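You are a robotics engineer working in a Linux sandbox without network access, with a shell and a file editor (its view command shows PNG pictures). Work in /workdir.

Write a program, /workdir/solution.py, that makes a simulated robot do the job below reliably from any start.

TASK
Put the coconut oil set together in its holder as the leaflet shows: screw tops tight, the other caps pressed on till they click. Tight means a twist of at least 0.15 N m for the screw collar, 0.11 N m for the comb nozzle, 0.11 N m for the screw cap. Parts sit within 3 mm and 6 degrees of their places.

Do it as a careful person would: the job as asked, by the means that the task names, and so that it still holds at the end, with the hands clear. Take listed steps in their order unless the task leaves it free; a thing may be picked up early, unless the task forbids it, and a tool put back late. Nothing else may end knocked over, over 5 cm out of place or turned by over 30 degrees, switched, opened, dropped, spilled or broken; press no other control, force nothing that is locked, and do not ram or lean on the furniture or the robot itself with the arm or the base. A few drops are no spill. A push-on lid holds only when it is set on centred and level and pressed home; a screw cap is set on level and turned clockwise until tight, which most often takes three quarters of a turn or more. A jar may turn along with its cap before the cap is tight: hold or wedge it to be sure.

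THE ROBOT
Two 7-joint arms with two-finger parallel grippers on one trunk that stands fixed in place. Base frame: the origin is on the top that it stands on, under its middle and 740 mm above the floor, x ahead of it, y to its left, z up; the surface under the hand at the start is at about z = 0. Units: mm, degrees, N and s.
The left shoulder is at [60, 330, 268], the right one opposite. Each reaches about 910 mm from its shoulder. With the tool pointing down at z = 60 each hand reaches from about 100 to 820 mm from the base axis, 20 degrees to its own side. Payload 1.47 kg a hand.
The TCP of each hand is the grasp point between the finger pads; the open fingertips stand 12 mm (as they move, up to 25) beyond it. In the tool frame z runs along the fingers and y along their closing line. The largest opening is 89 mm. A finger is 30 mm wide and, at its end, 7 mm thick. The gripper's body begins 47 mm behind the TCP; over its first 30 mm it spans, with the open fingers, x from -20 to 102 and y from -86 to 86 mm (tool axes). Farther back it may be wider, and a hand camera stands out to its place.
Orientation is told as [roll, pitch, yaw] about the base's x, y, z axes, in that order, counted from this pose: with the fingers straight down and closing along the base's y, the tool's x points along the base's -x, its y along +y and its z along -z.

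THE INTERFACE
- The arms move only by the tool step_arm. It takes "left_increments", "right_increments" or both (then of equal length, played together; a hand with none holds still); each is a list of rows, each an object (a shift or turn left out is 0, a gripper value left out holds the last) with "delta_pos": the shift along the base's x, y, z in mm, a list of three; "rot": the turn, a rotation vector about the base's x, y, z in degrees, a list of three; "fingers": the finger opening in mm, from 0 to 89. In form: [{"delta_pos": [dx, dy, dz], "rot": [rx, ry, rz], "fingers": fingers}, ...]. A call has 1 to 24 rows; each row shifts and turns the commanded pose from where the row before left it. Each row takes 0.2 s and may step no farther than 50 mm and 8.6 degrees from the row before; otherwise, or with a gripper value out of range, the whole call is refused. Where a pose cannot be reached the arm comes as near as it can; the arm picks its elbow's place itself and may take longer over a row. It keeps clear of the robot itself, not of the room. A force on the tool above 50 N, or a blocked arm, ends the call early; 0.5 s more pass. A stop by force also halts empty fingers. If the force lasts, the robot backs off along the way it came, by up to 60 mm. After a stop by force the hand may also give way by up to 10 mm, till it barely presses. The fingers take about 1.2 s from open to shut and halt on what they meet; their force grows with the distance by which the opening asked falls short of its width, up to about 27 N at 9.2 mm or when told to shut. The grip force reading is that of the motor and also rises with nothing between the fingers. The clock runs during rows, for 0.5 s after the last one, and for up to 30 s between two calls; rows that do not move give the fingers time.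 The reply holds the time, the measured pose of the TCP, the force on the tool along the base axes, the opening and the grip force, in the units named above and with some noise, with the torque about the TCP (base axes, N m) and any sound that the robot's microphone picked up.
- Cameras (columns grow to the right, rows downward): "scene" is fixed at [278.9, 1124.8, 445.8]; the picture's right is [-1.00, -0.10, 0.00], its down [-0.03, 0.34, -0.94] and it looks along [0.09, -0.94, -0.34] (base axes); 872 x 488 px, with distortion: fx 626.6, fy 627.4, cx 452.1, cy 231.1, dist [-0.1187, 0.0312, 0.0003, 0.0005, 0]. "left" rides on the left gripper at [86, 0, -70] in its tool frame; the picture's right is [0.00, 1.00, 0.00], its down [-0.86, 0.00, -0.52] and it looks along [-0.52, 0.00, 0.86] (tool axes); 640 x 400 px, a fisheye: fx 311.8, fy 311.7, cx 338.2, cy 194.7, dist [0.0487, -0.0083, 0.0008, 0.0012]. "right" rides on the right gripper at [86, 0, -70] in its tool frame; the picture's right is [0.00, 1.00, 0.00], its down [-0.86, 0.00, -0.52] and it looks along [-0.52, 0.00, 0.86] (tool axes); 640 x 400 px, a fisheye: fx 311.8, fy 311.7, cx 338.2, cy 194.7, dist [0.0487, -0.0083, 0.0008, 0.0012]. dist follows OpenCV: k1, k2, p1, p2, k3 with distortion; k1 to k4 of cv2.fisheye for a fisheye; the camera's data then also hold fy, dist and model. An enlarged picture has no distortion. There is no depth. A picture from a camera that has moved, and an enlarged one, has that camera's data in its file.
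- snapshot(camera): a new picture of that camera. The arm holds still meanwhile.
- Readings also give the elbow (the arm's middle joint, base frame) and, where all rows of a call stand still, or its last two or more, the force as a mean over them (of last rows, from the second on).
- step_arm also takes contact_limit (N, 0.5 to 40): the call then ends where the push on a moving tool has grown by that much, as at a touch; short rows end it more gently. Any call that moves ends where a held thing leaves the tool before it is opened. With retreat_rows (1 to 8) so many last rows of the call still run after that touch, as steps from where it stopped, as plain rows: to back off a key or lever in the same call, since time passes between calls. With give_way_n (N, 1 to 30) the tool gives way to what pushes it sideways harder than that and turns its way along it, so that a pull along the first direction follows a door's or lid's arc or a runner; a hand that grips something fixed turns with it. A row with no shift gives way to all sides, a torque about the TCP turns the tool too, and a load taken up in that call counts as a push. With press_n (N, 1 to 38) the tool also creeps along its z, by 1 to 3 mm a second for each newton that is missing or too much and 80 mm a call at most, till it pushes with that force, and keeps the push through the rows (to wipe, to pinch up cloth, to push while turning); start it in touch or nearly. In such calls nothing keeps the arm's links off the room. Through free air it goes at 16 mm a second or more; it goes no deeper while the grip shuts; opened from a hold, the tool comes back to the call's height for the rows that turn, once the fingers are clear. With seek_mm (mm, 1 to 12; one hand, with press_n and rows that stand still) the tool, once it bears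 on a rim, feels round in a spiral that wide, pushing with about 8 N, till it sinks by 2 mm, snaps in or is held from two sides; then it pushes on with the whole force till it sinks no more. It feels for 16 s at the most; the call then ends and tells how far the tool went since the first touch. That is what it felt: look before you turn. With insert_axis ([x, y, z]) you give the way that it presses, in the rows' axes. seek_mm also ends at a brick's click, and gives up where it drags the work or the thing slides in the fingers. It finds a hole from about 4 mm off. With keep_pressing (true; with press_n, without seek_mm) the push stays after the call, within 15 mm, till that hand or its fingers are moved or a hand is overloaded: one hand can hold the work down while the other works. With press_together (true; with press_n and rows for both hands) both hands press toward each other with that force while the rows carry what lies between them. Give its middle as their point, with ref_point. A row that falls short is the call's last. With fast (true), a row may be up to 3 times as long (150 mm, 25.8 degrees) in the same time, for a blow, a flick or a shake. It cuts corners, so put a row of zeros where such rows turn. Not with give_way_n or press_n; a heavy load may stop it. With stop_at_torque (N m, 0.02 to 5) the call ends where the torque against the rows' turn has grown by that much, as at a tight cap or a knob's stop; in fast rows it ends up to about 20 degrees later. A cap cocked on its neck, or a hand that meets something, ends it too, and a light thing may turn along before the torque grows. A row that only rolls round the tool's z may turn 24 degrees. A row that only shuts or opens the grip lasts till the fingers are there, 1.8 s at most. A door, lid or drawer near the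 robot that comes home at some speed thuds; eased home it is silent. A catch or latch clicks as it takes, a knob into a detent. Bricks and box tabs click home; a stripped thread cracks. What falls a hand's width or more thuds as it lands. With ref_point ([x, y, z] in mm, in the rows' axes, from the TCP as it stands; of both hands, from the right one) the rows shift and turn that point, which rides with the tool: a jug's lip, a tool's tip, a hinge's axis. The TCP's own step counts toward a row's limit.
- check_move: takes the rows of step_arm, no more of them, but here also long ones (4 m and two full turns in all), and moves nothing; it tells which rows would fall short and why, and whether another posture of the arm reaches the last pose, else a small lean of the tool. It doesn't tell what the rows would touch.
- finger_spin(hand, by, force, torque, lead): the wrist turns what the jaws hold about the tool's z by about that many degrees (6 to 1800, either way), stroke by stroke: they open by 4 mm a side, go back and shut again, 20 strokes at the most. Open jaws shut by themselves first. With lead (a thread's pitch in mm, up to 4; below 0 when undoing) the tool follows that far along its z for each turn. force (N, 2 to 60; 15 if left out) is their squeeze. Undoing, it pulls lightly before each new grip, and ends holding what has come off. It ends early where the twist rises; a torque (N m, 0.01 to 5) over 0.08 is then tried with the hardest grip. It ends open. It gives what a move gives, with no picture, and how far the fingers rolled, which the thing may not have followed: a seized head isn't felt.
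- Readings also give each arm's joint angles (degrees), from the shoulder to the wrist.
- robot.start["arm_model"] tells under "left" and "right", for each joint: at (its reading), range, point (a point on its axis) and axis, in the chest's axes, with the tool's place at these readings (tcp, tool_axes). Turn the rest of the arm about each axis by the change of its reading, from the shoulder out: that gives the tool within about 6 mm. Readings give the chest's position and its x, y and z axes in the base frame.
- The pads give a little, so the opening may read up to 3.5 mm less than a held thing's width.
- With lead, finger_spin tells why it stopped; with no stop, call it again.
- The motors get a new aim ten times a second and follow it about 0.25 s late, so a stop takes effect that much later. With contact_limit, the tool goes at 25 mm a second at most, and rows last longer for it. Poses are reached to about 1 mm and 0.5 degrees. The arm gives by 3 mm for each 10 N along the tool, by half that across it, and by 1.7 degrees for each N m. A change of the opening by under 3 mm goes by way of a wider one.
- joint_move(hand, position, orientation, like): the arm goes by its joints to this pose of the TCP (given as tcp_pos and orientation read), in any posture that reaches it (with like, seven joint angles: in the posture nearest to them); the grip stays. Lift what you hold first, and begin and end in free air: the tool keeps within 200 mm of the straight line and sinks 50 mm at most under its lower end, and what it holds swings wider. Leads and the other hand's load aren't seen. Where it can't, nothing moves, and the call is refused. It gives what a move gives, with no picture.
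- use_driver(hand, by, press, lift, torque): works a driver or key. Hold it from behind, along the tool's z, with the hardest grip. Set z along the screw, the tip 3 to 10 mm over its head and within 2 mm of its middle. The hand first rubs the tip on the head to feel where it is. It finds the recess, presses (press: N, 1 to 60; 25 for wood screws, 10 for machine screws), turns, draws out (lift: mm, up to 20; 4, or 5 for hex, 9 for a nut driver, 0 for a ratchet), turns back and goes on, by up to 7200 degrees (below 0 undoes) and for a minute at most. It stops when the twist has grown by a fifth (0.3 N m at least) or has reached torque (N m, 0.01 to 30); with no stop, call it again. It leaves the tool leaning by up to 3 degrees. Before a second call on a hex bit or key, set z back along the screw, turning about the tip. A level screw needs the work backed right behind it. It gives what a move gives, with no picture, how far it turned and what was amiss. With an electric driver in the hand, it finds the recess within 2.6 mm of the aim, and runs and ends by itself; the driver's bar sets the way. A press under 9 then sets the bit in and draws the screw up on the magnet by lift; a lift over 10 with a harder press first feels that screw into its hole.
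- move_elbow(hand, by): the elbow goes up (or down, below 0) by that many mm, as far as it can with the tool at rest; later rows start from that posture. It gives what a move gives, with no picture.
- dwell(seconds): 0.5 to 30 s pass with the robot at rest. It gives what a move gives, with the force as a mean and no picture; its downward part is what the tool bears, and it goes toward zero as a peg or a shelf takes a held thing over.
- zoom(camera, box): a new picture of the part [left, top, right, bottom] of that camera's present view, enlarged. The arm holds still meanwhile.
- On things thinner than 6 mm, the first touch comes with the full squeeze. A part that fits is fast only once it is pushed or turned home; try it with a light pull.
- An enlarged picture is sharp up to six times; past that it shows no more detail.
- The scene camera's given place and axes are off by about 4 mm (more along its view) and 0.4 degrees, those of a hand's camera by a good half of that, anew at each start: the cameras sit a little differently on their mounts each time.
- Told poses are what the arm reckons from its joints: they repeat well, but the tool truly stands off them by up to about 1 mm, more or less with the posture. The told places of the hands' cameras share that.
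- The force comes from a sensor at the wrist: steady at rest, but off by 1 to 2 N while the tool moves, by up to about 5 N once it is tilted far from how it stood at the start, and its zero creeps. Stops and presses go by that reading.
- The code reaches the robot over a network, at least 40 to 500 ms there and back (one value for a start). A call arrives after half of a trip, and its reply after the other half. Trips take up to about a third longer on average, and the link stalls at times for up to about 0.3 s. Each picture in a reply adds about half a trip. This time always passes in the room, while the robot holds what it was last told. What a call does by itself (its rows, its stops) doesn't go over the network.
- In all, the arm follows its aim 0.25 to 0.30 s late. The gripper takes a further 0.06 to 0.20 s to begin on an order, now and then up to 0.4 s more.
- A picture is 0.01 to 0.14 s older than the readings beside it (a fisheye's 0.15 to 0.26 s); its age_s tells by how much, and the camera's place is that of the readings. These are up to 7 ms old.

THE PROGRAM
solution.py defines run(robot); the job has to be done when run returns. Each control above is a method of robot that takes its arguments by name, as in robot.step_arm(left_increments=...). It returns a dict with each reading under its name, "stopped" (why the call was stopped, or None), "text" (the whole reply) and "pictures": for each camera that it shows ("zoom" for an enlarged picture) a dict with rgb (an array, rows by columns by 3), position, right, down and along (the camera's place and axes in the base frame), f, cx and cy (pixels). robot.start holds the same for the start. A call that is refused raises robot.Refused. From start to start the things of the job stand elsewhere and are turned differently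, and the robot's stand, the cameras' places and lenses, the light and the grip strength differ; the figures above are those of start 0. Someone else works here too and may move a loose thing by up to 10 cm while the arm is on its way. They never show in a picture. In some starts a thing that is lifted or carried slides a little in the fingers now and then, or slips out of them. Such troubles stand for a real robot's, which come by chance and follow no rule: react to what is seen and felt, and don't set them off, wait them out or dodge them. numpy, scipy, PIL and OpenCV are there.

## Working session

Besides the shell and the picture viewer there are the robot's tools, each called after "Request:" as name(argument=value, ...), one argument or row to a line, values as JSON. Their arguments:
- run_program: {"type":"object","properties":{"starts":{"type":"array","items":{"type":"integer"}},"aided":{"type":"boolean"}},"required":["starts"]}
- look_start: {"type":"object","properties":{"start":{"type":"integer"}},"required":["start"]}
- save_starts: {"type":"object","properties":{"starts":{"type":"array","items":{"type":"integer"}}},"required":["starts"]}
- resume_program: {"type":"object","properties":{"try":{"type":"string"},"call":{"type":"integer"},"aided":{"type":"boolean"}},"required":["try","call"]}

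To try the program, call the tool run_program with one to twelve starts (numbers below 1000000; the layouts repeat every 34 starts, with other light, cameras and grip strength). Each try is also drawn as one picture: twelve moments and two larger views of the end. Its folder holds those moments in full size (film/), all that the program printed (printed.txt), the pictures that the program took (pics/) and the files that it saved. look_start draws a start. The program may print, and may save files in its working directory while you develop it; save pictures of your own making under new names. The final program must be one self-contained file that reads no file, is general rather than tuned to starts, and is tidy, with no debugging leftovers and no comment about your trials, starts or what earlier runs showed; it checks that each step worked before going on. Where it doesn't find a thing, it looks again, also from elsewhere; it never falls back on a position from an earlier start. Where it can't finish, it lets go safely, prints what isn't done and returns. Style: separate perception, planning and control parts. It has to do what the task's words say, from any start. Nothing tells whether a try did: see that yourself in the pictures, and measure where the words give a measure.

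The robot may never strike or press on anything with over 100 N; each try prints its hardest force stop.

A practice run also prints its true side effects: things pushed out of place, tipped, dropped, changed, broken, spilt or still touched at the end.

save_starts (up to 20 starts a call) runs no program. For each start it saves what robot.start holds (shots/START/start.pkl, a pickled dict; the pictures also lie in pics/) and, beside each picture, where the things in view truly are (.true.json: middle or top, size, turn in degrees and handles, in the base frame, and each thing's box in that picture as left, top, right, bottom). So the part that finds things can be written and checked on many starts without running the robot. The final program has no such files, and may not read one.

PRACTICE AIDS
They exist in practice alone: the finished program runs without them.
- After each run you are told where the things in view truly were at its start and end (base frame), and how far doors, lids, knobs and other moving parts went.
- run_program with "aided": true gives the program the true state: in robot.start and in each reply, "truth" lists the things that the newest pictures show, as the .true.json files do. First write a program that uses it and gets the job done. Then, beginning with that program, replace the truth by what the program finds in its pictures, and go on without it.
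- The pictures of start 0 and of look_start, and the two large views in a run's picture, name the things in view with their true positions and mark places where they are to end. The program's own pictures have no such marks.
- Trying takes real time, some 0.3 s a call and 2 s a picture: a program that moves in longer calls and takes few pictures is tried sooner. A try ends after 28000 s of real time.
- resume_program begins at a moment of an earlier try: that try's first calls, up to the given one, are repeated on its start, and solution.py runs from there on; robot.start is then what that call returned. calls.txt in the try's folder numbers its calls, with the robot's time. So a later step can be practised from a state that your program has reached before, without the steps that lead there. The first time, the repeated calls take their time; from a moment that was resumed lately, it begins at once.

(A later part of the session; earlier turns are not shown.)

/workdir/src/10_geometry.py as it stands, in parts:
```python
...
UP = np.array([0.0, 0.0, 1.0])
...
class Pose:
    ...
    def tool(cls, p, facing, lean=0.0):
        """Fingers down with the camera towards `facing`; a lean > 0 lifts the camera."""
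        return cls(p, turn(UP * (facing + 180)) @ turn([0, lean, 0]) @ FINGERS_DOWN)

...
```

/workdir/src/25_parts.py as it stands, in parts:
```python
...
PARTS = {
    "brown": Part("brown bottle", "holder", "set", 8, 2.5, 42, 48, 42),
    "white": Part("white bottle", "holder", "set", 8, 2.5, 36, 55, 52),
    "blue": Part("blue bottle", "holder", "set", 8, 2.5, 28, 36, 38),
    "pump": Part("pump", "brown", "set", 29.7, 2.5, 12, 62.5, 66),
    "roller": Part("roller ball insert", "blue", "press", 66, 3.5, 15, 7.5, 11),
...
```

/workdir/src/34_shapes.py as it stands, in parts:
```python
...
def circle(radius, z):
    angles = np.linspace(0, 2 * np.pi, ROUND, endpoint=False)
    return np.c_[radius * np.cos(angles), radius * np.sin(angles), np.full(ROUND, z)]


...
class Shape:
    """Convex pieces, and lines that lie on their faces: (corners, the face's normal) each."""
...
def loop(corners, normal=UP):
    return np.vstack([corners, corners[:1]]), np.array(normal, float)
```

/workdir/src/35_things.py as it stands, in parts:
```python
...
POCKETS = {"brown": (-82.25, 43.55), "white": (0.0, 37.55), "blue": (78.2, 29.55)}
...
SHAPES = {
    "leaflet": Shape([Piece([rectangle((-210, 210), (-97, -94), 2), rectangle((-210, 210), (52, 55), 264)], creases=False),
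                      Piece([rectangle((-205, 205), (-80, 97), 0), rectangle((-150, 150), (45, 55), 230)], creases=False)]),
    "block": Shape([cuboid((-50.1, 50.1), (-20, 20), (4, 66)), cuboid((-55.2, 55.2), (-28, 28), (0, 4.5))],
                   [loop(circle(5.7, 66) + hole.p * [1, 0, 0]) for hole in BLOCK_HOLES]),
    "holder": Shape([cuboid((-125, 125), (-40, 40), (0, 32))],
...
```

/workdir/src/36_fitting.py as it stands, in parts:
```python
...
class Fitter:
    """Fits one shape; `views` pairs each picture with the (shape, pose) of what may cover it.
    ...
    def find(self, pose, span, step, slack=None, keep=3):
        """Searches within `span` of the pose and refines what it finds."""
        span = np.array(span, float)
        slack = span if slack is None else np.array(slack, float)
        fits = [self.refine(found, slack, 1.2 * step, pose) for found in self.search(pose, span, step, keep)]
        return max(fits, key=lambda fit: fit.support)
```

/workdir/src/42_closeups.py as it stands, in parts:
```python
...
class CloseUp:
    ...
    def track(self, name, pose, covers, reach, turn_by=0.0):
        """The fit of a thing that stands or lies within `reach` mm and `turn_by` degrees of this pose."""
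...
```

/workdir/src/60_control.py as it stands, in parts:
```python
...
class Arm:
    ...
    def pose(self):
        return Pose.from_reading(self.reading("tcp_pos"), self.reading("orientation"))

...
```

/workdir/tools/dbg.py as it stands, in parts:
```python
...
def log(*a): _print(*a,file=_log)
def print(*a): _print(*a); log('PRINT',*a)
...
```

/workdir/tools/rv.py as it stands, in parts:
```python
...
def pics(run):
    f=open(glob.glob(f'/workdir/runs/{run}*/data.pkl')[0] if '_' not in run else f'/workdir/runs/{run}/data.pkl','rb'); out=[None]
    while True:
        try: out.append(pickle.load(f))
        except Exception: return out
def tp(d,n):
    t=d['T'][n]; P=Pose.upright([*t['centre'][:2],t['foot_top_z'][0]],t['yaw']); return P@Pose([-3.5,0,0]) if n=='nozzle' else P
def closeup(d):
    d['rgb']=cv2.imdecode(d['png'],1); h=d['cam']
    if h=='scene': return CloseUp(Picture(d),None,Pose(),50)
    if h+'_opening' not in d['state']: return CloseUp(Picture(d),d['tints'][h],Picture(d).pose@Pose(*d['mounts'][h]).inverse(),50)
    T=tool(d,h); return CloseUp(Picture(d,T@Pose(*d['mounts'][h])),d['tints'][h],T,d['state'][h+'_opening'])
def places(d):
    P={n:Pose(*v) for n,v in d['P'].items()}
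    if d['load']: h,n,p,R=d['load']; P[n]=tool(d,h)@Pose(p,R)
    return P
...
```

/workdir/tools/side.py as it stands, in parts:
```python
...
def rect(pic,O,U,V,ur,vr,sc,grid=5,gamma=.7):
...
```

```bash
cd /workdir; grep -E "brown|PRINT|REFUSED|END" runs/023_start0/log.txt | cut -c1-190 | head -40; echo; grep -E "brown|PRINT|REFUSED|END" runs/023_start14/log.txt | grep -v "cand" | cut -c1-190 | head -40
```

```text
   cand brown 0.57(8) 0.27(91) 0.26(461) 0.20(409)
   bears brown identify<_examine<search True sup 0.73/272 col 0.42 tilt 0 at[634.2 435.5   0. ] true[ 2.2 -0.5  0. ] -0.7
   fit brown track<_grip<take sup 0.77/272 d[-2.9  0.1  0. ] r[0. 0. 1.] true[-0.7 -0.   0. ] 0.3
   bears brown _grip<take<_advance False sup 0.77/272 col 0.17 tilt 0 at[631.3 436.1   0. ] true[-0.7  0.1  0. ] 0.3
PRINT brown bottle: it is not where it was
   cand brown 0.45(13) 0.31(707) 0.27(102) 0.26(290)
   bears brown identify<_examine<search False sup 0.71/281 col 0.07 tilt 0 at[631.3 436.    0. ] true[-0.7  0.   0. ] -0.0
   cand brown 0.54(13) 0.36(103) 0.31(707) 0.27(91)
   bears brown identify<_examine<search True sup 0.66/282 col 0.36 tilt 0 at[631.3 436.7   0. ] true[-0.7  0.7  0. ] 0.5
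   fit brown track<_grip<take sup 0.78/274 d[ 0.2 -0.6  0. ] r[ 0.   0.  -0.3] true[-0.6 -0.1  0. ] 0.3
   bears brown _grip<take<_advance False sup 0.78/274 col 0.15 tilt 0 at[631.4 436.    0. ] true[-0.6 -0.   0. ] 0.3
PRINT brown bottle: it is not where it was
   cand brown 0.44(13) 0.32(707) 0.27(101) 0.26(288)
   bears brown identify<_examine<search False sup 0.70/281 col 0.05 tilt 0 at[631.3 435.7   0. ] true[-0.7 -0.3  0. ] 0.0
   cand brown 0.48(9) 0.35(103) 0.32(707) 0.26(91)
   bears brown identify<_examine<search False sup 0.72/282 col 0.13 tilt 0 at[632.1 435.3   0. ] true[ 0.1 -0.7  0. ] 0.5
   cand brown 0.52(2) 0.35(103) 0.32(707) 0.31(91)
   cand brown 0.52(2) 0.35(103) 0.32(707) 0.31(91)
REFUSED joint_move joint_move was refused: it found no way there; nothing moved {'hand': 'right', 'position': [259.21838674538424, -215.11306543985467, 438.1965175330019], 'orientation': [9.
PRINT joint_move was refused: it found no way there; nothing moved
   cand brown 0.53(2) 0.35(102) 0.32(91) 0.32(711)
   cand brown 0.54(2) 0.35(102) 0.32(91) 0.31(711)
PRINT brown bottle: the brown bottle is not to be found
   cand brown 0.60(21) 0.41(33) 0.31(707) 0.27(111)
   bears brown identify<_examine<search False sup 0.28/273 col 0.25 tilt 90 at[686.8 431.6  21. ] true[54.8 -4.4 21. ] 2.0
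   cand brown 0.54(2) 0.31(707) 0.30(103) 0.25(89)
   bears brown identify<_examine<search False sup 0.67/281 col 0.11 tilt 0 at[631.  435.8   0. ] true[-1.  -0.2  0. ] 0.4
   cand brown 0.57(2) 0.31(707) 0.30(103) 0.30(91)
   bears brown identify<_examine<search True sup 0.63/285 col 0.34 tilt 0 at[631.1 435.4   0. ] true[-0.9 -0.6  0. ] 0.4
   fit brown track<_grip<take sup 0.77/274 d[0.2 0.5 0. ] r[ 0.   0.  -0.1] true[-0.6 -0.2  0. ] 0.2
   bears brown _grip<take<_advance False sup 0.77/274 col 0.14 tilt 0 at[631.3 435.9   0. ] true[-0.7 -0.1  0. ] 0.2
PRINT brown bottle: it is not where it was
   cand brown 0.46(13) 0.33(707) 0.27(102) 0.25(290)
   bears brown identify<_examine<search False sup 0.73/281 col 0.05 tilt 0 at[631.2 436.    0. ] true[-0.8 -0.   0. ] 0.2
   cand brown 0.52(5) 0.33(707) 0.33(102) 0.30(91)
   bears brown identify<_examine<search False sup 0.70/286 col 0.13 tilt 0 at[632.9 435.8   0. ] true[ 0.9 -0.2  0. ] 0.4
   cand brown 0.56(5) 0.36(103) 0.33(707) 0.31(91)
   cand brown 0.57(5) 0.36(103) 0.33(711) 0.32(1090)
   cand brown 0.57(5) 0.42(1091) 0.36(103) 0.35(1046)
   cand brown 0.57(5) 0.39(1091) 0.35(103) 0.34(898)

   bears brown identify<_examine<search False sup 0.29/272 col 0.90 tilt 0 at[ 341.  -521.4    0. ] true[-151.  -266.4    0. ] 17.8
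   bears brown identify<_examine<search False sup 0.82/285 col 0.19 tilt 0 at[ 491.5 -253.6    0. ] true[-0.5  1.4  0. ] 0.1
   bears brown identify<_examine<search False sup 0.27/277 col 0.55 tilt 0 at[ 324.3 -445.4    0. ] true[-167.7 -190.4    0. ] 17.8
   bears brown identify<_examine<search False sup 0.07/278 col 0.55 tilt 0 at[ 436.  -846.2    0. ] true[ -56.  -591.2    0. ] 44.9
   bears brown identify<_examine<search False sup 0.15/277 col 0.21 tilt 0 at[ 317.9 -445.7    0. ] true[-174.1 -190.7    0. ] 17.8
   bears brown identify<_examine<search False sup 0.78/286 col 0.15 tilt 0 at[ 493.3 -252.9    0. ] true[1.3 2.1 0. ] 0.0
   bears brown identify<_examine<search False sup 0.11/284 col 0.12 tilt 0 at[ 367. -754.    0.] true[-125. -499.    0.] 42.6
PRINT the right arm finds no way
   bears brown identify<_examine<search False sup 0.82/280 col 0.20 tilt 0 at[ 491.  -254.3    0. ] true[-1.   0.7  0. ] 0.1
   bears brown identify<_examine<search False sup 0.72/280 col 0.03 tilt 0 at[ 491.8 -254.9    0. ] true[-0.2  0.1  0. ] 0.2
PRINT brown bottle: the brown bottle is not to be found
   bears brown identify<_examine<search False sup 0.62/282 col 0.10 tilt 0 at[ 492.7 -254.     0. ] true[0.7 1.  0. ] -0.3
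   bears brown identify<_examine<search True sup 0.79/275 col 0.30 tilt 0 at[ 494.5 -255.9    0. ] true[ 2.5 -0.9  0. ] 0.3
   fit brown track<_grip<take sup 0.68/275 d[0.8 2.2 0. ] r[ 0.   0.  -0.1] true[-0.1 -0.2  0. ] 0.2
   bears brown _grip<take<_advance False sup 0.68/275 col 0.18 tilt 0 at[ 492.2 -255.1    0. ] true[ 0.2 -0.1  0. ] 0.2
PRINT brown bottle: it is not where it was
   bears brown identify<_examine<search False sup 0.28/246 col 0.32 tilt 90 at[ 488.8 -252.9   21. ] true[-3.2  2.1 21. ] 0.4
   bears brown identify<_examine<search False sup 0.76/273 col 0.03 tilt 0 at[ 492.3 -254.1    0. ] true[0.3 0.9 0. ] 1.5
   bears brown identify<_examine<search False sup 0.70/286 col 0.14 tilt 0 at[ 493.2 -253.6    0. ] true[1.2 1.4 0. ] -0.1
   bears brown identify<_examine<search False sup 0.16/262 col 0.25 tilt 90 at[ 378.5 -788.1   21. ] true[-113.5 -533.1   21. ] 44.7
   bears brown identify<_examine<search False sup 0.16/263 col 0.23 tilt 90 at[ 353.8 -763.3   21. ] true[-138.2 -508.3   21. ] 44.8
PRINT brown bottle: the brown bottle is not to be found
   bears brown identify<_examine<search False sup 0.35/286 col 0.18 tilt 0 at[ 492.1 -251.2    0. ] true[0.1 3.8 0. ] 0.6
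   bears brown identify<_examine<search False sup 0.43/280 col 0.01 tilt 0 at[ 491.7 -251.     0. ] true[-0.3  4.   0. ] 0.2
   bears brown identify<_examine<search False sup 0.17/267 col 0.19 tilt 90 at[ 422. -831.   21.] true[ -70. -576.   21.] 44.9
   bears brown identify<_examine<search False sup 0.15/273 col 0.01 tilt 90 at[ 319.4 -728.3   21. ] true[-172.6 -473.3   21. ] 44.9
   bears brown identify<_examine<search False sup 0.65/282 col 0.19 tilt 0 at[ 491.6 -254.1    0. ] true[-0.4  0.9  0. ] 0.3
PRINT brown bottle: the brown bottle is not to be found
   bears brown identify<_examine<search False sup 0.33/282 col 0.32 tilt 0 at[ 492.3 -258.     0. ] true[ 0.3 -3.   0. ] 0.2
   bears brown identify<_examine<search False sup 0.70/280 col 0.16 tilt 0 at[ 493.1 -255.3    0. ] true[ 1.1 -0.3  0. ] -0.2
   bears brown identify<_examine<search True sup 0.77/276 col 0.41 tilt 0 at[ 493.5 -256.6    0. ] true[ 1.5 -1.6  0. ] 0.4
   fit brown track<_grip<take sup 0.67/273 d[1.8 1.1 0. ] r[ 0.   0.  -0.4] true[ 0.2 -0.4  0. ] 0.0
   bears brown _grip<take<_advance False sup 0.67/273 col 0.17 tilt 0 at[ 492.4 -254.8    0. ] true[0.4 0.2 0. ] 0.0
PRINT brown bottle: it is not where it was
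   bears brown identify<_examine<search False sup 0.32/247 col 0.39 tilt 90 at[ 488.5 -252.7   21. ] true[-3.5  2.3 21. ] 0.1
   bears brown identify<_examine<search False sup 0.30/250 col 0.33 tilt 90 at[ 511.2 -343.    21. ] true[ 19.2 -88.   21. ] 5.5
   bears brown identify<_examine<search True sup 0.78/276 col 0.44 tilt 0 at[ 492.9 -256.8    0. ] true[ 0.9 -1.8  0. ] 0.2
   fit brown track<_grip<take sup 0.67/274 d[1.8 0.4 0. ] r[ 0.   0.  -0.1] true[ 0.  -0.5  0. ] 0.1
   bears brown _grip<take<_advance False sup 0.67/274 col 0.17 tilt 0 at[ 492.5 -255.     0. ] true[0.5 0.  0. ] 0.1
PRINT brown bottle: it is not where it was
```

```bash
cd /workdir && cat > tools/lg.sh <<'E'
#!/bin/bash
# lg.sh RUN FROM TO : compact log between two call numbers
awk -v a=$2 -v b=$3 '/^[0-9]+ /{n=$1} n>=a&&n<=b' /workdir/runs/$1/log.txt | grep -v "cand " | sed -E 's/ o\[[^]]*\]//; s/ +/ /g; s/\[ /[/g; s/ \]/]/g; s/step_ //; s/<(__enter__|__exit__|_advance|put_on)//g; s/STOP .*(force on the tool changed|torque grew|left the tool|blocked).*/STOP \1/' | cut -c1-${W:-150}
E
chmod +x tools/lg.sh; n=$(grep -n "_grip<take" runs/023_start14/log.txt | grep "fingers<_grip" | head -1 | cut -d: -f2 | cut -d' ' -f1); echo $n; tools/lg.sh 023_start14 $n 553 | grep -E "fit |_lower|PRINT|HEARD|_insert|TRUTH|END" | head -120
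```

```text
251
255 0s zoom r look<_take_aim<fit pic135
 fit brown in_hand<_take_aim<fit sup 0.50/267 d[-0.1 0. 0.] r[0. 0. -0.1] true[-0.7 -0.1 0.2] -0.1
 fit holder track<_take_aim<fit sup 0.87/126 d[0.5 -0.4 0.] r[0. 0. -0.] true[0.3 0.5 0.] -0.2
256 423s r line<_insert<_bring_home p[347.1 -523.6 106.7] F[-0.1 0.1 -1.5] Mz 0.00 w 42.0 miss[0.6 1.2 27.1]
257 427s r _lower<_insert<_bring_home p[347. -524.7 80.1] F[-0.5 0.1 0.4] Mz 0.00 w 42.0 miss[0.4 -0.1 0.5] STOP force on the tool changed
260 430s r line<_bring_home<fit p[346.5 -524.5 117.6] F[-0.5 0.4 0.2] Mz 0.00 w 53.6
 fit brown seated<_inspect<_bring_home sup 0.78/276 d[0.2 0.3 0.4] r[0. 0. -0.] true[-0.4 0.1 0.4] -0.2
262 432s r _hovering<fit p[346.8 -525.3 193.3] F[-0.1 0.5 -0.2] Mz 0.00 w 53.6
 fit white track<_grip<take sup 0.51/268 d[-1.4 -0.7 0.] r[0. 0. 0.1] true[-0. -0.1 0.] -0.4
272 0s zoom r look<_take_aim<fit pic138
 fit white in_hand<_take_aim<fit sup 0.45/266 d[-0.6 -0. 0.] r[0. -0. -0.3] true[-0.7 -0. -0.2] -0.4
 fit holder track<_take_aim<fit sup 0.97/105 d[0.1 -0.2 0.] r[0. 0. -0.] true[0.4 0.3 0.] -0.2
273 450s r line<_insert<_bring_home p[321.8 -447.1 114.1] F[0. -0.2 -1.1] Mz 0.01 w 36.0 miss[0.3 -0. 26.9]
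274 454s r _lower<_insert<_bring_home p[322.4 -446.6 87.2] F[-0.2 0.6 0.6] Mz 0.01 w 36.0 miss[0.9 0.5 0.] STOP force on the tool changed
277 457s r line<_bring_home<fit p[322. -446.3 125.4] F[-0.2 0.1 -0.4] Mz 0.00 w 48.4
 fit white seated<_inspect<_bring_home sup 0.75/276 d[0.2 0.7 0.8] r[0. 0. 0.2] true[-0.7 0.4 0.8] -0.2
279 459s r _hovering<fit p[321.4 -447. 201.6] F[0.3 0.2 -0.1] Mz 0.00 w 48.4
 fit blue track<_grip<take sup 0.57/266 d[-2.8 0. 0.] r[0. 0. -0.9] true[-0.8 -0.2 0.] -1.0
290 0s zoom r look<_take_aim<fit pic141
 fit blue in_hand<_take_aim<fit sup 0.49/227 d[-1.2 -0. 0.] r[0. -0. -0.1] true[-1.3 0.4 -0.2] -0.2
 fit holder track<_take_aim<fit sup 0.77/205 d[-0.1 -0.2 0.] r[0. 0. 0.1] true[0.3 0.1 0.] -0.2
291 482s r line<_insert<_bring_home p[297.1 -372.2 96.6] F[-0.1 0.2 -0.6] Mz 0.00 w 27.9 miss[-0.3 0.1 27.1]
292 484s r _lower<_insert<_bring_home p[297.3 -372. 91.2] F[-0.4 1.5 -1.] Mz 0.02 w 27.9 miss[-0.1 0.4 21.7] STOP force on the tool changed
293 485s r _lower<_insert<_bring_home p[298. -372.3 88.3] F[-0.9 1.9 -0.7] Mz 0.01 w 27.9 miss[0.3 0.5 18.8] STOP force on the tool changed
294 492s r _insert<_bring_home<fit p[297.8 -369.4 69.5] F[-1.5 2.2 4.7] Mz -0.01 w 27.9 miss[0.5 1.9 0.] STOP stopped in row 3 (right hand): it sank a
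297 496s r line<_bring_home<fit p[297.4 -369.6 107.9] F[0. 0.4 -0.5] Mz 0.00 w 40.0
 fit blue seated<_inspect<_bring_home sup 0.56/210 d[0. 0.8 0.5] r[0. 0. 0.1] true[0.6 -0.2 0.5] -0.1
299 498s r _hovering<fit p[297.4 -369.3 183.9] F[0. 0. -0.2] Mz 0.00 w 40.0
 fit pump track<_grip<take sup 0.58/130 d[-1.1 -0.6 0.] r[0. 0. 0.] true[-0.1 -0.3 0.]
309 0s zoom r look<_take_aim<fit pic144
 fit pump in_hand<_take_aim<fit sup 0.64/167 d[-0.1 -0. 0.] r[0. 0. 0.] true[-0.6 0. 0.2]
 fit brown track<_take_aim<fit sup 0.78/307 d[0.4 -0.2 0.] r[0. 0. -0.2] true[-0.3 -0.1 -0.] -0.3
310 516s r line<_insert<_bring_home p[347.2 -525.1 186.1] F[0.3 0.8 0.4] Mz 0.01 w 12.3
311 521s r _lower<_insert<_bring_home p[347.7 -525.4 125.6] F[-0.5 0.7 0.8] Mz 0.01 w 12.3 miss[0.5 -0.3 0.4] STOP force on the tool changed
314 524s r line<_bring_home<fit p[347.9 -525. 197.7] F[-0.4 0.3 0.1] Mz 0.01 w 24.1
 fit pump seated<_inspect<_bring_home sup 0.37/105 d[-0. 0.2 -1.1] r[0. 0. 0.] true[-1.2 -0.3 -1.4]
316 526s r _hovering<fit p[347.2 -524.8 209.9] F[-0.6 0.6 0.2] Mz 0.00 w 24.1
 fit roller track<_grip<take sup 0.74/200 d[-1.2 -1.7 0.] r[0. 0. 0.] true[-0.3 -0.1 0.]
326 0s zoom r look<_take_aim<fit pic147
 fit roller in_hand<_take_aim<fit sup 0.66/179 d[-0.8 -0. 0.] r[0. 0. 0.] true[-0.6 -0.1 0.4]
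 fit blue track<_take_aim<fit sup 0.62/288 d[0.3 0.3 0.] r[0. 0. -1.] true[-0.2 -0.7 0.] -1.1
327 542s r line<_insert<_bring_home p[298.9 -372.3 115.5] F[-0.3 0.3 0.1] Mz 0.01 w 14.8 miss[0.3 -0.4 9.3]
328 544s r _lower<_insert<_bring_home p[298.8 -371.6 106.9] F[-0.6 -0.2 -1.] Mz 0.00 w 14.8 miss[0.1 0.2 0.7] HEARD snap STOP force on the tool change
331 547s r line<_bring_home<fit p[298.7 -371.5 134.4] F[-0.4 0.6 -0.1] Mz 0.01 w 27.2
 fit roller seated<_inspect<_bring_home sup 0.63/187 d[0. 0.4 0.5] r[0. 0. 0.] true[-0.2 -0.3 0.5]
333 548s r _hovering<fit p[298.6 -371.6 154.9] F[0.4 0.4 0.3] Mz 0.00 w 27.2
 fit cap track<_grip<take sup 0.54/300 d[-1. -0.1 0.] r[0. 0. 0.] true[0. -0.4 0.]
343 0s zoom r look<_take_aim<fit pic150
 fit cap in_hand<_take_aim<fit sup 0.48/210 d[-0.4 0. 0.] r[0. 0. 0.] true[-1.3 0. -0.2]
 fit blue track<_take_aim<fit sup 0.53/138 d[-0.9 -0.8 -0.] r[0. 0. -0.3] true[-1.2 -0.1 0.] -1.4
344 566s r line<_insert<_bring_home p[298.6 -371.5 128.8] F[0.2 0.5 -0.3] Mz 0.01 w 22.8 miss[0.2 -0.1 27.8]
345 568s r _lower<_insert<_bring_home p[298.6 -371.4 112.6] F[-0.2 0.2 0.2] Mz 0.01 w 22.8 miss[0.1 0.1 11.6] STOP force on the tool changed
346 570s r _lower<_insert<_bring_home p[298.5 -371.7 106.8] F[-0.3 0.2 0.3] Mz 0.00 w 22.8 miss[-0. -0.3 5.8] STOP force on the tool changed
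369 605s r line<_bring_home<fit p[297.8 -372. 139.6] F[0. 0.1 0.2] Mz 0.02 w 34.8
 fit cap seated<_inspect<_bring_home sup 0.67/300 d[0. -0.7 1.2] r[0. 0. 0.] true[0.5 -0.1 1.5]
371 606s r _hovering<fit p[297.1 -371.6 154.5] F[-0.1 0.2 0.4] Mz -0.01 w 34.8
 fit collar track<_grip<take sup 0.72/252 d[0.4 0.8 0.] r[0. 0. 0.] true[-0.3 0.6 0.]
381 0s zoom r look<_take_aim<fit pic153
 fit collar in_hand<_take_aim<fit sup 0.77/224 d[-0. -0.1 0.] r[0. 0. 0.] true[-1.1 -0.5 0.6]
 fit brown track<_take_aim<fit sup 0.86/195 d[-0.5 -0.5 0.] r[0. 0. 0.1] true[-0.4 -0.2 -0.] -0.2
 fit pump track<_take_aim<fit sup 0.39/109 d[-0.3 -0.5 0.] r[0. 0. 0.] true[-0.4 0.3 -0.3]
382 627s r line<_insert<_bring_home p[347.5 -525.1 150.8] F[-0.1 0.4 0.1] Mz 0.00 w 26.0 miss[0.5 -0.4 38.5]
383 630s r _lower<_insert<_bring_home p[347.1 -524.3 125.2] F[0.3 -0.1 0.9] Mz 0.01 w 26.0 miss[0.1 0.4 12.9] STOP force on the tool changed
384 632s r _lower<_insert<_bring_home p[347. -524.4 124.9] F[0.3 0.3 0.2] Mz 0.00 w 26.0 miss[-0. 0.3 12.6] STOP force on the tool changed
385 633s r _hovering<fit p[346.8 -524.4 162.6] F[-0.3 0.2 -0.1] Mz 0.01 w 26.0
PRINT screw collar: it came down on a rim
388 0s zoom r look<_take_aim<fit pic154
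 fit collar in_hand<_take_aim<fit sup 0.76/224 d[-0. -0. 0.] r[0. 0. 0.] true[-0.4 -0.2 -0.5]
 fit brown track<_take_aim<fit sup 0.87/194 d[0.1 -0.1 0.] r[0. 0. -0.] true[-0.3 -0.3 0.] -0.2
 fit pump track<_take_aim<fit sup 0.39/109 d[0.1 0.1 0.] r[0. 0. 0.] true[-0.2 -0.2 -0.3]
389 637s r line<_insert<_bring_home p[347.4 -524.7 151.2] F[0. 0.1 0.2] Mz 0.01 w 26.0 miss[0.2 -0.2 38.9]
390 641s r _lower<_insert<_bring_home p[347.3 -524.7 118.7] F[-0.4 0.4 0.1] Mz 0.02 w 26.0 miss[0.2 -0.2 6.4] STOP force on the tool changed
417 678s r line<_bring_home<fit p[345.2 -523.9 162.4] F[0.6 0.4 0.2] Mz 0.00 w 39.6
 fit collar seated<_inspect<_bring_home sup 0.42/245 d[-0. -0.8 4.] r[0. 0. 0.] true[1.7 -0.2 3.5]
419 679s r _hovering<fit p[345.2 -523.9 162.3] F[0.2 0.5 0.3] Mz 0.00 w 39.6
PRINT screw collar: it stands too high
 fit collar track<_grip<fasten_again sup 0.49/242 d[0.9 1. 0.] r[0. 0. 0.] true[2.3 0. 3.5]
426 689s r _lower<_insert<_bring_home p[347.9 -525.5 116.3] F[0. 0.8 0.5] Mz 0.01 w 26.4 miss[0.4 -0.2 4.] STOP force on the tool changed
 fit collar seated<_inspect<_bring_home sup 0.52/243 d[-0. -0.1 2.5] r[0. 0. 0.] true[1.2 -0.3 2.]
 fit nozzle track<_grip<take sup 0.56/252 d[-0.6 -0.9 0.] r[0. 0. 0.] true[-1. -0.5 0.] 1.0
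451 0s zoom r look<_take_aim<fit pic159
 fit nozzle in_hand<_take_aim<fit sup 0.49/248 d[-0.5 0.1 0.] r[0. 0. 0.] true[-1.6 0.1 0.2] -3.2
 fit white track<_take_aim<fit sup 0.62/240 d[-1. -0.5 0.] r[0. 0. 0.] true[-1. 0.3 0.] -0.3
452 724s r line<_insert<_bring_home p[321.4 -446.3 138.5] F[0.1 0.5 0.3] Mz 0.01 w 26.8 miss[-0.5 0.1 14.3]
453 726s r _lower<_insert<_bring_home p[322.2 -446.5 130.2] F[0. 0.8 0.9] Mz 0.01 w 26.8 miss[0.3 -0.1 6.] STOP force on the tool changed
483 767s r line<_bring_home<fit p[321.8 -446.8 155.] F[-0.1 0.5 0.2] Mz 0.00 w 38.7
 fit nozzle seated<_inspect<_bring_home sup 0.61/211 d[-0.1 0.1 1.8] r[0. 0. 0.] true[1. 0.2 1.8] -4.2
485 768s r _hovering<fit p[321.8 -446.8 154.9] F[0.4 0.6 0.2] Mz 0.00 w 38.7
 fit tip track<_grip<take sup 0.83/300 d[-1. -1.8 0.] r[0. 0. 0.] true[0.1 -0.2 0.]
496 0s zoom r look<_take_aim<fit pic162
 fit tip in_hand<_take_aim<fit sup 0.82/203 d[-0.5 -0. 0.] r[0. 0. 0.] true[-0.6 0.4 0.4]
 fit nozzle track<_take_aim<fit sup 0.60/241 d[-1.2 0.5 0.] r[0. 0. 0.] true[-0.4 -0.1 -0.] -4.2
497 786s r line<_insert<_bring_home p[320.6 -446.3 198.2] F[0. 0.5 0.3] Mz 0.01 w 12.7 miss[-0.8 -0.2 12.9]
498 789s r _lower<_insert<_bring_home p[321.5 -445.7 186.5] F[-0.2 0.7 0.9] Mz 0.01 w 12.7 miss[0.1 0.4 1.2] STOP force on the tool changed
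500 790s r bear<_press<_bring_home p[322. -445.8 185.4] F[-1.4 0.4 11.] Mz 0.01 w 12.7 miss[0.7 0.3 0.1] HEARD snap
503 794s r line<_bring_home<fit p[321.8 -446.3 209.4] F[0.3 0.4 0.3] Mz 0.00 w 25.6
 fit tip seated<_inspect<_bring_home sup 0.80/300 d[0. -0.2 -0.] r[0. 0. 0.] true[-0.7 -0.5 -0.]
505 795s r _hovering<fit p[321.8 -446.3 209.3] F[0. 0.3 0.2] Mz 0.00 w 25.6
 fit button track<_grip<take sup 0.88/300 d[-0.9 -2. 0.] r[0. 0. 0.] true[-0.3 0.4 0.]
516 0s zoom r look<_take_aim<fit pic165
 fit button in_hand<_take_aim<fit sup 0.75/256 d[-0.5 -0.1 0.] r[0. 0. 0.] true[-0.7 -0.4 0.2]
 fit pump track<_take_aim<fit sup 0.43/83 d[-1.1 -0. 0.] r[0. 0. 0.] true[-0.7 0.1 -0.3]
517 812s r line<_insert<_bring_home p[346. -524.6 152.4] F[0. 0.8 0.1] Mz 0.01 w 16.0 miss[-0.5 -0.3 10.8]
518 814s r _lower<_insert<_bring_home p[346.8 -524.4 143.3] F[-0.6 0.4 0.6] Mz 0.01 w 16.0 miss[0.3 -0.1 1.7] STOP force on the tool changed
520 817s r bear<_press<_bring_home p[346.3 -524.2 142.5] F[-0.4 -0.7 10.4] Mz 0.01 w 16.0 miss[-0.2 0.2 0.9] HEARD snap
523 820s r line<_bring_home<fit p[345.9 -523.8 163.1] F[0.1 0.3 -0.1] Mz 0.01 w 28.3
 fit button seated<_inspect<_bring_home sup 0.85/300 d[-0. 0.1 0.9] r[0. 0. 0.] true[-0.7 0.2 0.1]
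525 822s r _hovering<fit p[345.9 -523.8 163.] F[0.2 0.5 0.2] Mz 0.01 w 28.3
 fit hood track<_grip<take sup 0.77/300 d[-0.7 0.1 0.] r[0. 0. 0.] true[-0.2 -0.5 0.]
535 0s zoom r look<_take_aim<fit pic168
 fit hood in_hand<_take_aim<fit sup 0.54/260 d[-0.5 0. 0.] r[0. 0. 0.] true[-0.6 -0.3 0.2]
 fit collar track<_take_aim<fit sup 0.66/193 d[-1.2 0.6 0.] r[0. 0. 0.] true[-0.3 -0.3 -0.5]
536 839s r line<_insert<_bring_home p[346.6 -523.9 169.] F[0. 0.4 0.1] Mz 0.01 w 26.4 miss[-0.2 0.4 31.7]
537 842s r _lower<_insert<_bring_home p[347.2 -524.4 142.6] F[-0.3 1. 0.8] Mz 0.01 w 26.4 miss[0.4 -0.1 5.3] STOP force on the tool changed
538 843s r _lower<_insert<_bring_home p[347.4 -524.5 142.6] F[-0.3 1.1 0.8] Mz 0.00 w 26.4 miss[0.6 -0.2 5.3] STOP force on the tool changed
539 844s r _hovering<fit p[347.1 -524.5 180.2] F[0. 0.9 -0.4] Mz 0.01 w 26.4
PRINT pump hood: it came down on a rim
542 0s zoom r look<_take_aim<fit pic169
 fit hood in_hand<_take_aim<fit sup 0.58/260 d[0. 0. 0.] r[0. 0. 0.] true[-0.5 0.4 -0.3]
 fit collar track<_take_aim<fit sup 0.67/193 d[0.2 -0. 0.] r[0. 0. 0.] true[-0.1 -0.3 -0.5]
```

```bash
cd /workdir && grep -B4 REFUSED runs/023_start0/log.txt | grep -v cand | cut -c1-420 | tail -3; tools/lg.sh 023_start14 390 417 | cut -c1-140; tail -1 runs/023_start14/log.txt; tail -1 runs/023_start0/log.txt; rm -f view/a.png; S=0.62 C=3 python3 tools/rv.py 023_start14 140:blue 141:blue,holder 155:collar
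```

```text
57 86s joint l joints<_reach<travel p[ 203.6 -200.3  330. ] o[ -0.2  24.9 104.7] F[-0.7 -1.2 -0.4] Mz 0.07 w 55.9 dq 1
58 0s snaps l glance<view<search pic40
REFUSED joint_move joint_move was refused: it found no way there; nothing moved {'hand': 'right', 'position': [259.21838674538424, -215.11306543985467, 438.1965175330019], 'orientation': [9.060188470711485e-06, 1.3569701731112256e-05, -150.00002102739126], 'like': [30.004557437674364, -41.91357696556448, 0.0043259147178551375, 116.89935259385693, -0.002092747448729144, 105.02012397246695, -0.005764428094606325]}
390 641s r _lower<_insert<_bring_home p[347.3 -524.7 118.7] F[-0.4 0.4 0.1] Mz 0.02 w 26.0 miss[0.2 -0.2 6.4] STOP force on the tool changed
391 641s r bear<_screw<_bring_home p[347. -524.9 118.6] F[-0.8 0.5 3.9] Mz 0.03 w 26.0 miss[-0.1 -0.3 6.3]
392 644s r roll<_screw<_bring_home p[347. -524.6 116.2] F[-0.9 1.7 4.9] Mz 0.04 w 26.0 miss[0.1 0.7 3.9]
393 645s r bear<_room_to_turn<_screw p[346.9 -524.6 116.2] F[0. 0.6 0.6] Mz 0.03 w 26.0 miss[0. 0.7 3.9]
394 646s r fingers<_room_to_turn<_screw p[346.9 -524.6 116.1] F[0.2 0.3 0.] Mz 0.01 w 36.4 miss[0. 0.7 3.8]
395 647s r _room_to_turn<_screw<_bring_home p[346.9 -524.6 116.2] F[-0.1 0. -0.1] Mz 0.01 w 36.4 miss[0. 0.7 3.9]
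396 650s r roll<_room_to_turn<_screw p[347.4 -525.3 116.5] F[0. 0.5 0.3] Mz 0.00 w 36.4 miss[0.2 -0.7 4.2]
397 652s r fingers<_room_to_turn<_screw p[347.4 -525.4 116.6] F[-0.1 0.2 0.1] Mz 0.01 w 26.8 miss[0.2 -0.8 4.3]
398 652s r bear<_screw<_bring_home p[347.2 -525.1 116.5] F[-0.4 -0.7 3.6] Mz 0.01 w 26.8 miss[-0.1 0.2 3.8]
399 656s r roll<_screw<_bring_home p[347.6 -524.5 113.9] F[0.9 0.3 3.4] Mz 0.04 w 26.8 miss[0.1 0.7 1.2]
400 657s r bear<_room_to_turn<_screw p[347.6 -524.5 113.9] F[-0.2 0.5 0.3] Mz 0.02 w 26.8 miss[0. 0.7 1.2]
401 658s r fingers<_room_to_turn<_screw p[347.6 -524.5 113.9] F[-0.1 0.5 0.2] Mz 0.02 w 37.2 miss[0. 0.7 1.2]
402 659s r _room_to_turn<_screw<_bring_home p[347.6 -524.5 113.9] F[-0.1 0.2 0.2] Mz 0.02 w 37.2 miss[0. 0.7 1.2]
403 662s r roll<_room_to_turn<_screw p[347.1 -525.2 113.7] F[-0.1 0.5 0.1] Mz 0.01 w 37.2 miss[-0.2 0.1 1.]
404 664s r fingers<_room_to_turn<_screw p[347.1 -525.2 113.7] F[-0.2 0.6 0.2] Mz 0.01 w 26.8 miss[-0.2 0.1 1.]
405 665s r bear<_screw<_bring_home p[347.2 -525.2 113.7] F[-0.7 1.1 2.5] Mz 0.01 w 26.8 miss[0.1 0. 1.2]
406 668s r roll<_screw<_bring_home p[346.8 -524.5 112.9] F[1.4 -0.1 -0.2] Mz -0.02 w 26.8 miss[-0.6 0.4 0.4] STOP torque grew
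407 669s r roll<_tighten<_screw p[346.5 -524.5 112.9] F[1.3 0.5 0.] Mz 0.06 w 26.8 miss[-1. 0.4 0.4]
408 670s r roll<_tighten<_screw p[346.6 -524.5 112.9] F[0.6 0. 0.1] Mz 0.10 w 26.8 miss[-0.8 0.5 0.4]
409 670s r roll<_tighten<_screw p[346.6 -524.4 112.7] F[0.3 0.1 0.3] Mz 0.09 w 26.8 miss[-0.8 0.6 0.2]
410 671s r roll<_tighten<_screw p[346.6 -524.5 112.7] F[0.3 1. 0.2] Mz 0.01 w 26.4 miss[-0.8 0.5 0.2]
411 672s r roll<_tighten<_screw p[346.4 -524.5 112.7] F[1.9 0.6 0.1] Mz 0.16 w 26.0 miss[-1. 0.5 0.2]
412 673s r roll<_tighten<_screw p[346.6 -524.3 112.7] F[0.1 0.6 0.2] Mz 0.25 w 26.0 miss[-1. 0.8 0.2]
413 674s r roll<_tighten<_screw p[346.6 -524.3 112.7] F[-0.4 0.2 0.] Mz 0.39 w 26.4 miss[-1. 0.8 0.2]
414 675s r roll<_tighten<_screw p[346.6 -524.4 112.7] F[-0.4 -0.1 0.2] Mz 0.00 w 26.4 miss[-0.9 0.6 0.2]
415 675s r bear<_release<_bring_home p[346. -524.1 112.5] F[0.7 0. 0.3] Mz 0.03 w 26.4 miss[-1.5 0.9 -0.]
416 677s r fingers<_release<_bring_home p[346. -524.1 112.5] F[-0. 0.1 0.1] Mz 0.00 w 39.6
417 678s r line<_bring_home<fit p[345.2 -523.9 162.4] F[0.6 0.4 0.2] Mz 0.00 w 39.6
END calls 553 pics 170 cpu 168 real 1107 MB 285
END calls 278 pics 130 cpu 150 real 698 MB 284
```

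View /workdir/view/a.png

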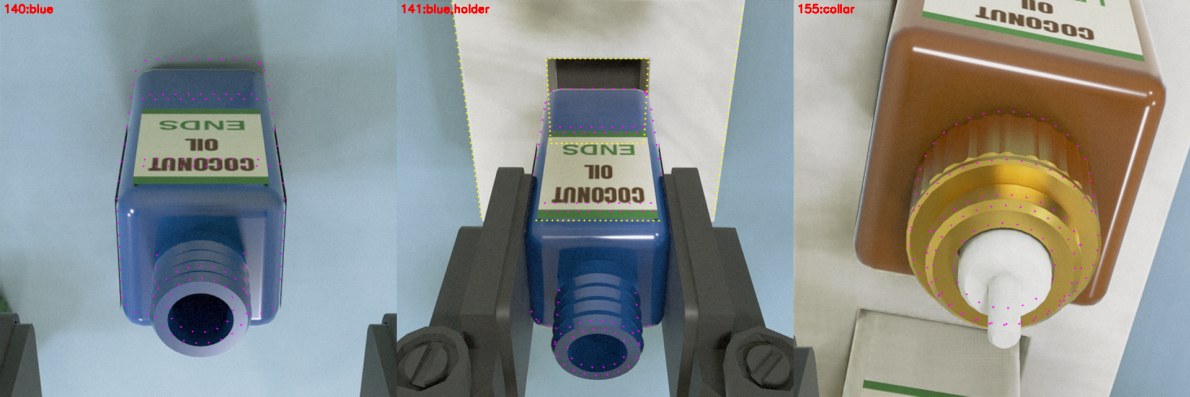

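```bash
cd /workdir && cat > tools/lbl.py <<'E'
from rv import *
D=pics(sys.argv[1]); ims=[]; labs=[]
for k,d in enumerate(D):
    if d and '_grip' in d['tag']:
        v=closeup(d); P=places(d); c=v.picture.pose.p+v.picture.pose.R[:,2]*150
        n=min(P,key=lambda n:np.linalg.norm((P[n].p-v.tool.p)[:2]))
        if n not in POCKETS or n in labs: continue
        sh=SHAPES[n]; bare=Shape(sh.pieces,[loop(circle({'blue':5.15}.get(n,7.15),sh.height))])
        f=Fitter(bare,[(v.picture,v.hand)],v.axes).find(P[n],(6,6,0,0,0,5),.7); g=v.track(n,P[n],[],6,5)
        print(k,n,round(f.support,2),(f.pose.p-tp(d,n).p)@v.axes,'with label',round(g.support,2),(g.pose.p-tp(d,n).p)@v.axes)
        Q=f.pose; ax=max((s*Q.R[:,i] for i in(0,1) for s in(-1,1)),key=lambda a:a@(v.picture.pose.p-Q.p)); w=PARTS[n].width/2
        ims.append(rect(v.picture,Q.p+ax*(w+.3),np.cross(UP,ax),UP,(-24,24),(0,90),7)); labs.append(n)
cv2.imwrite('view/a.png',np.hstack(ims))
E
rm -f view/a.png; python3 tools/lbl.py 023_start14
```

```text
56 brown 0.67 [-0.36 -0.22  0.  ] with label 0.68 [-0.14 -0.22  0.  ]
137 white 0.56 [-0.35 -0.11  0.  ] with label 0.51 [-0.01 -0.08  0.  ]
140 blue 0.73 [-0.75 -0.18  0.  ] with label 0.56 [-0.82 -0.2  -0.  ]
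```

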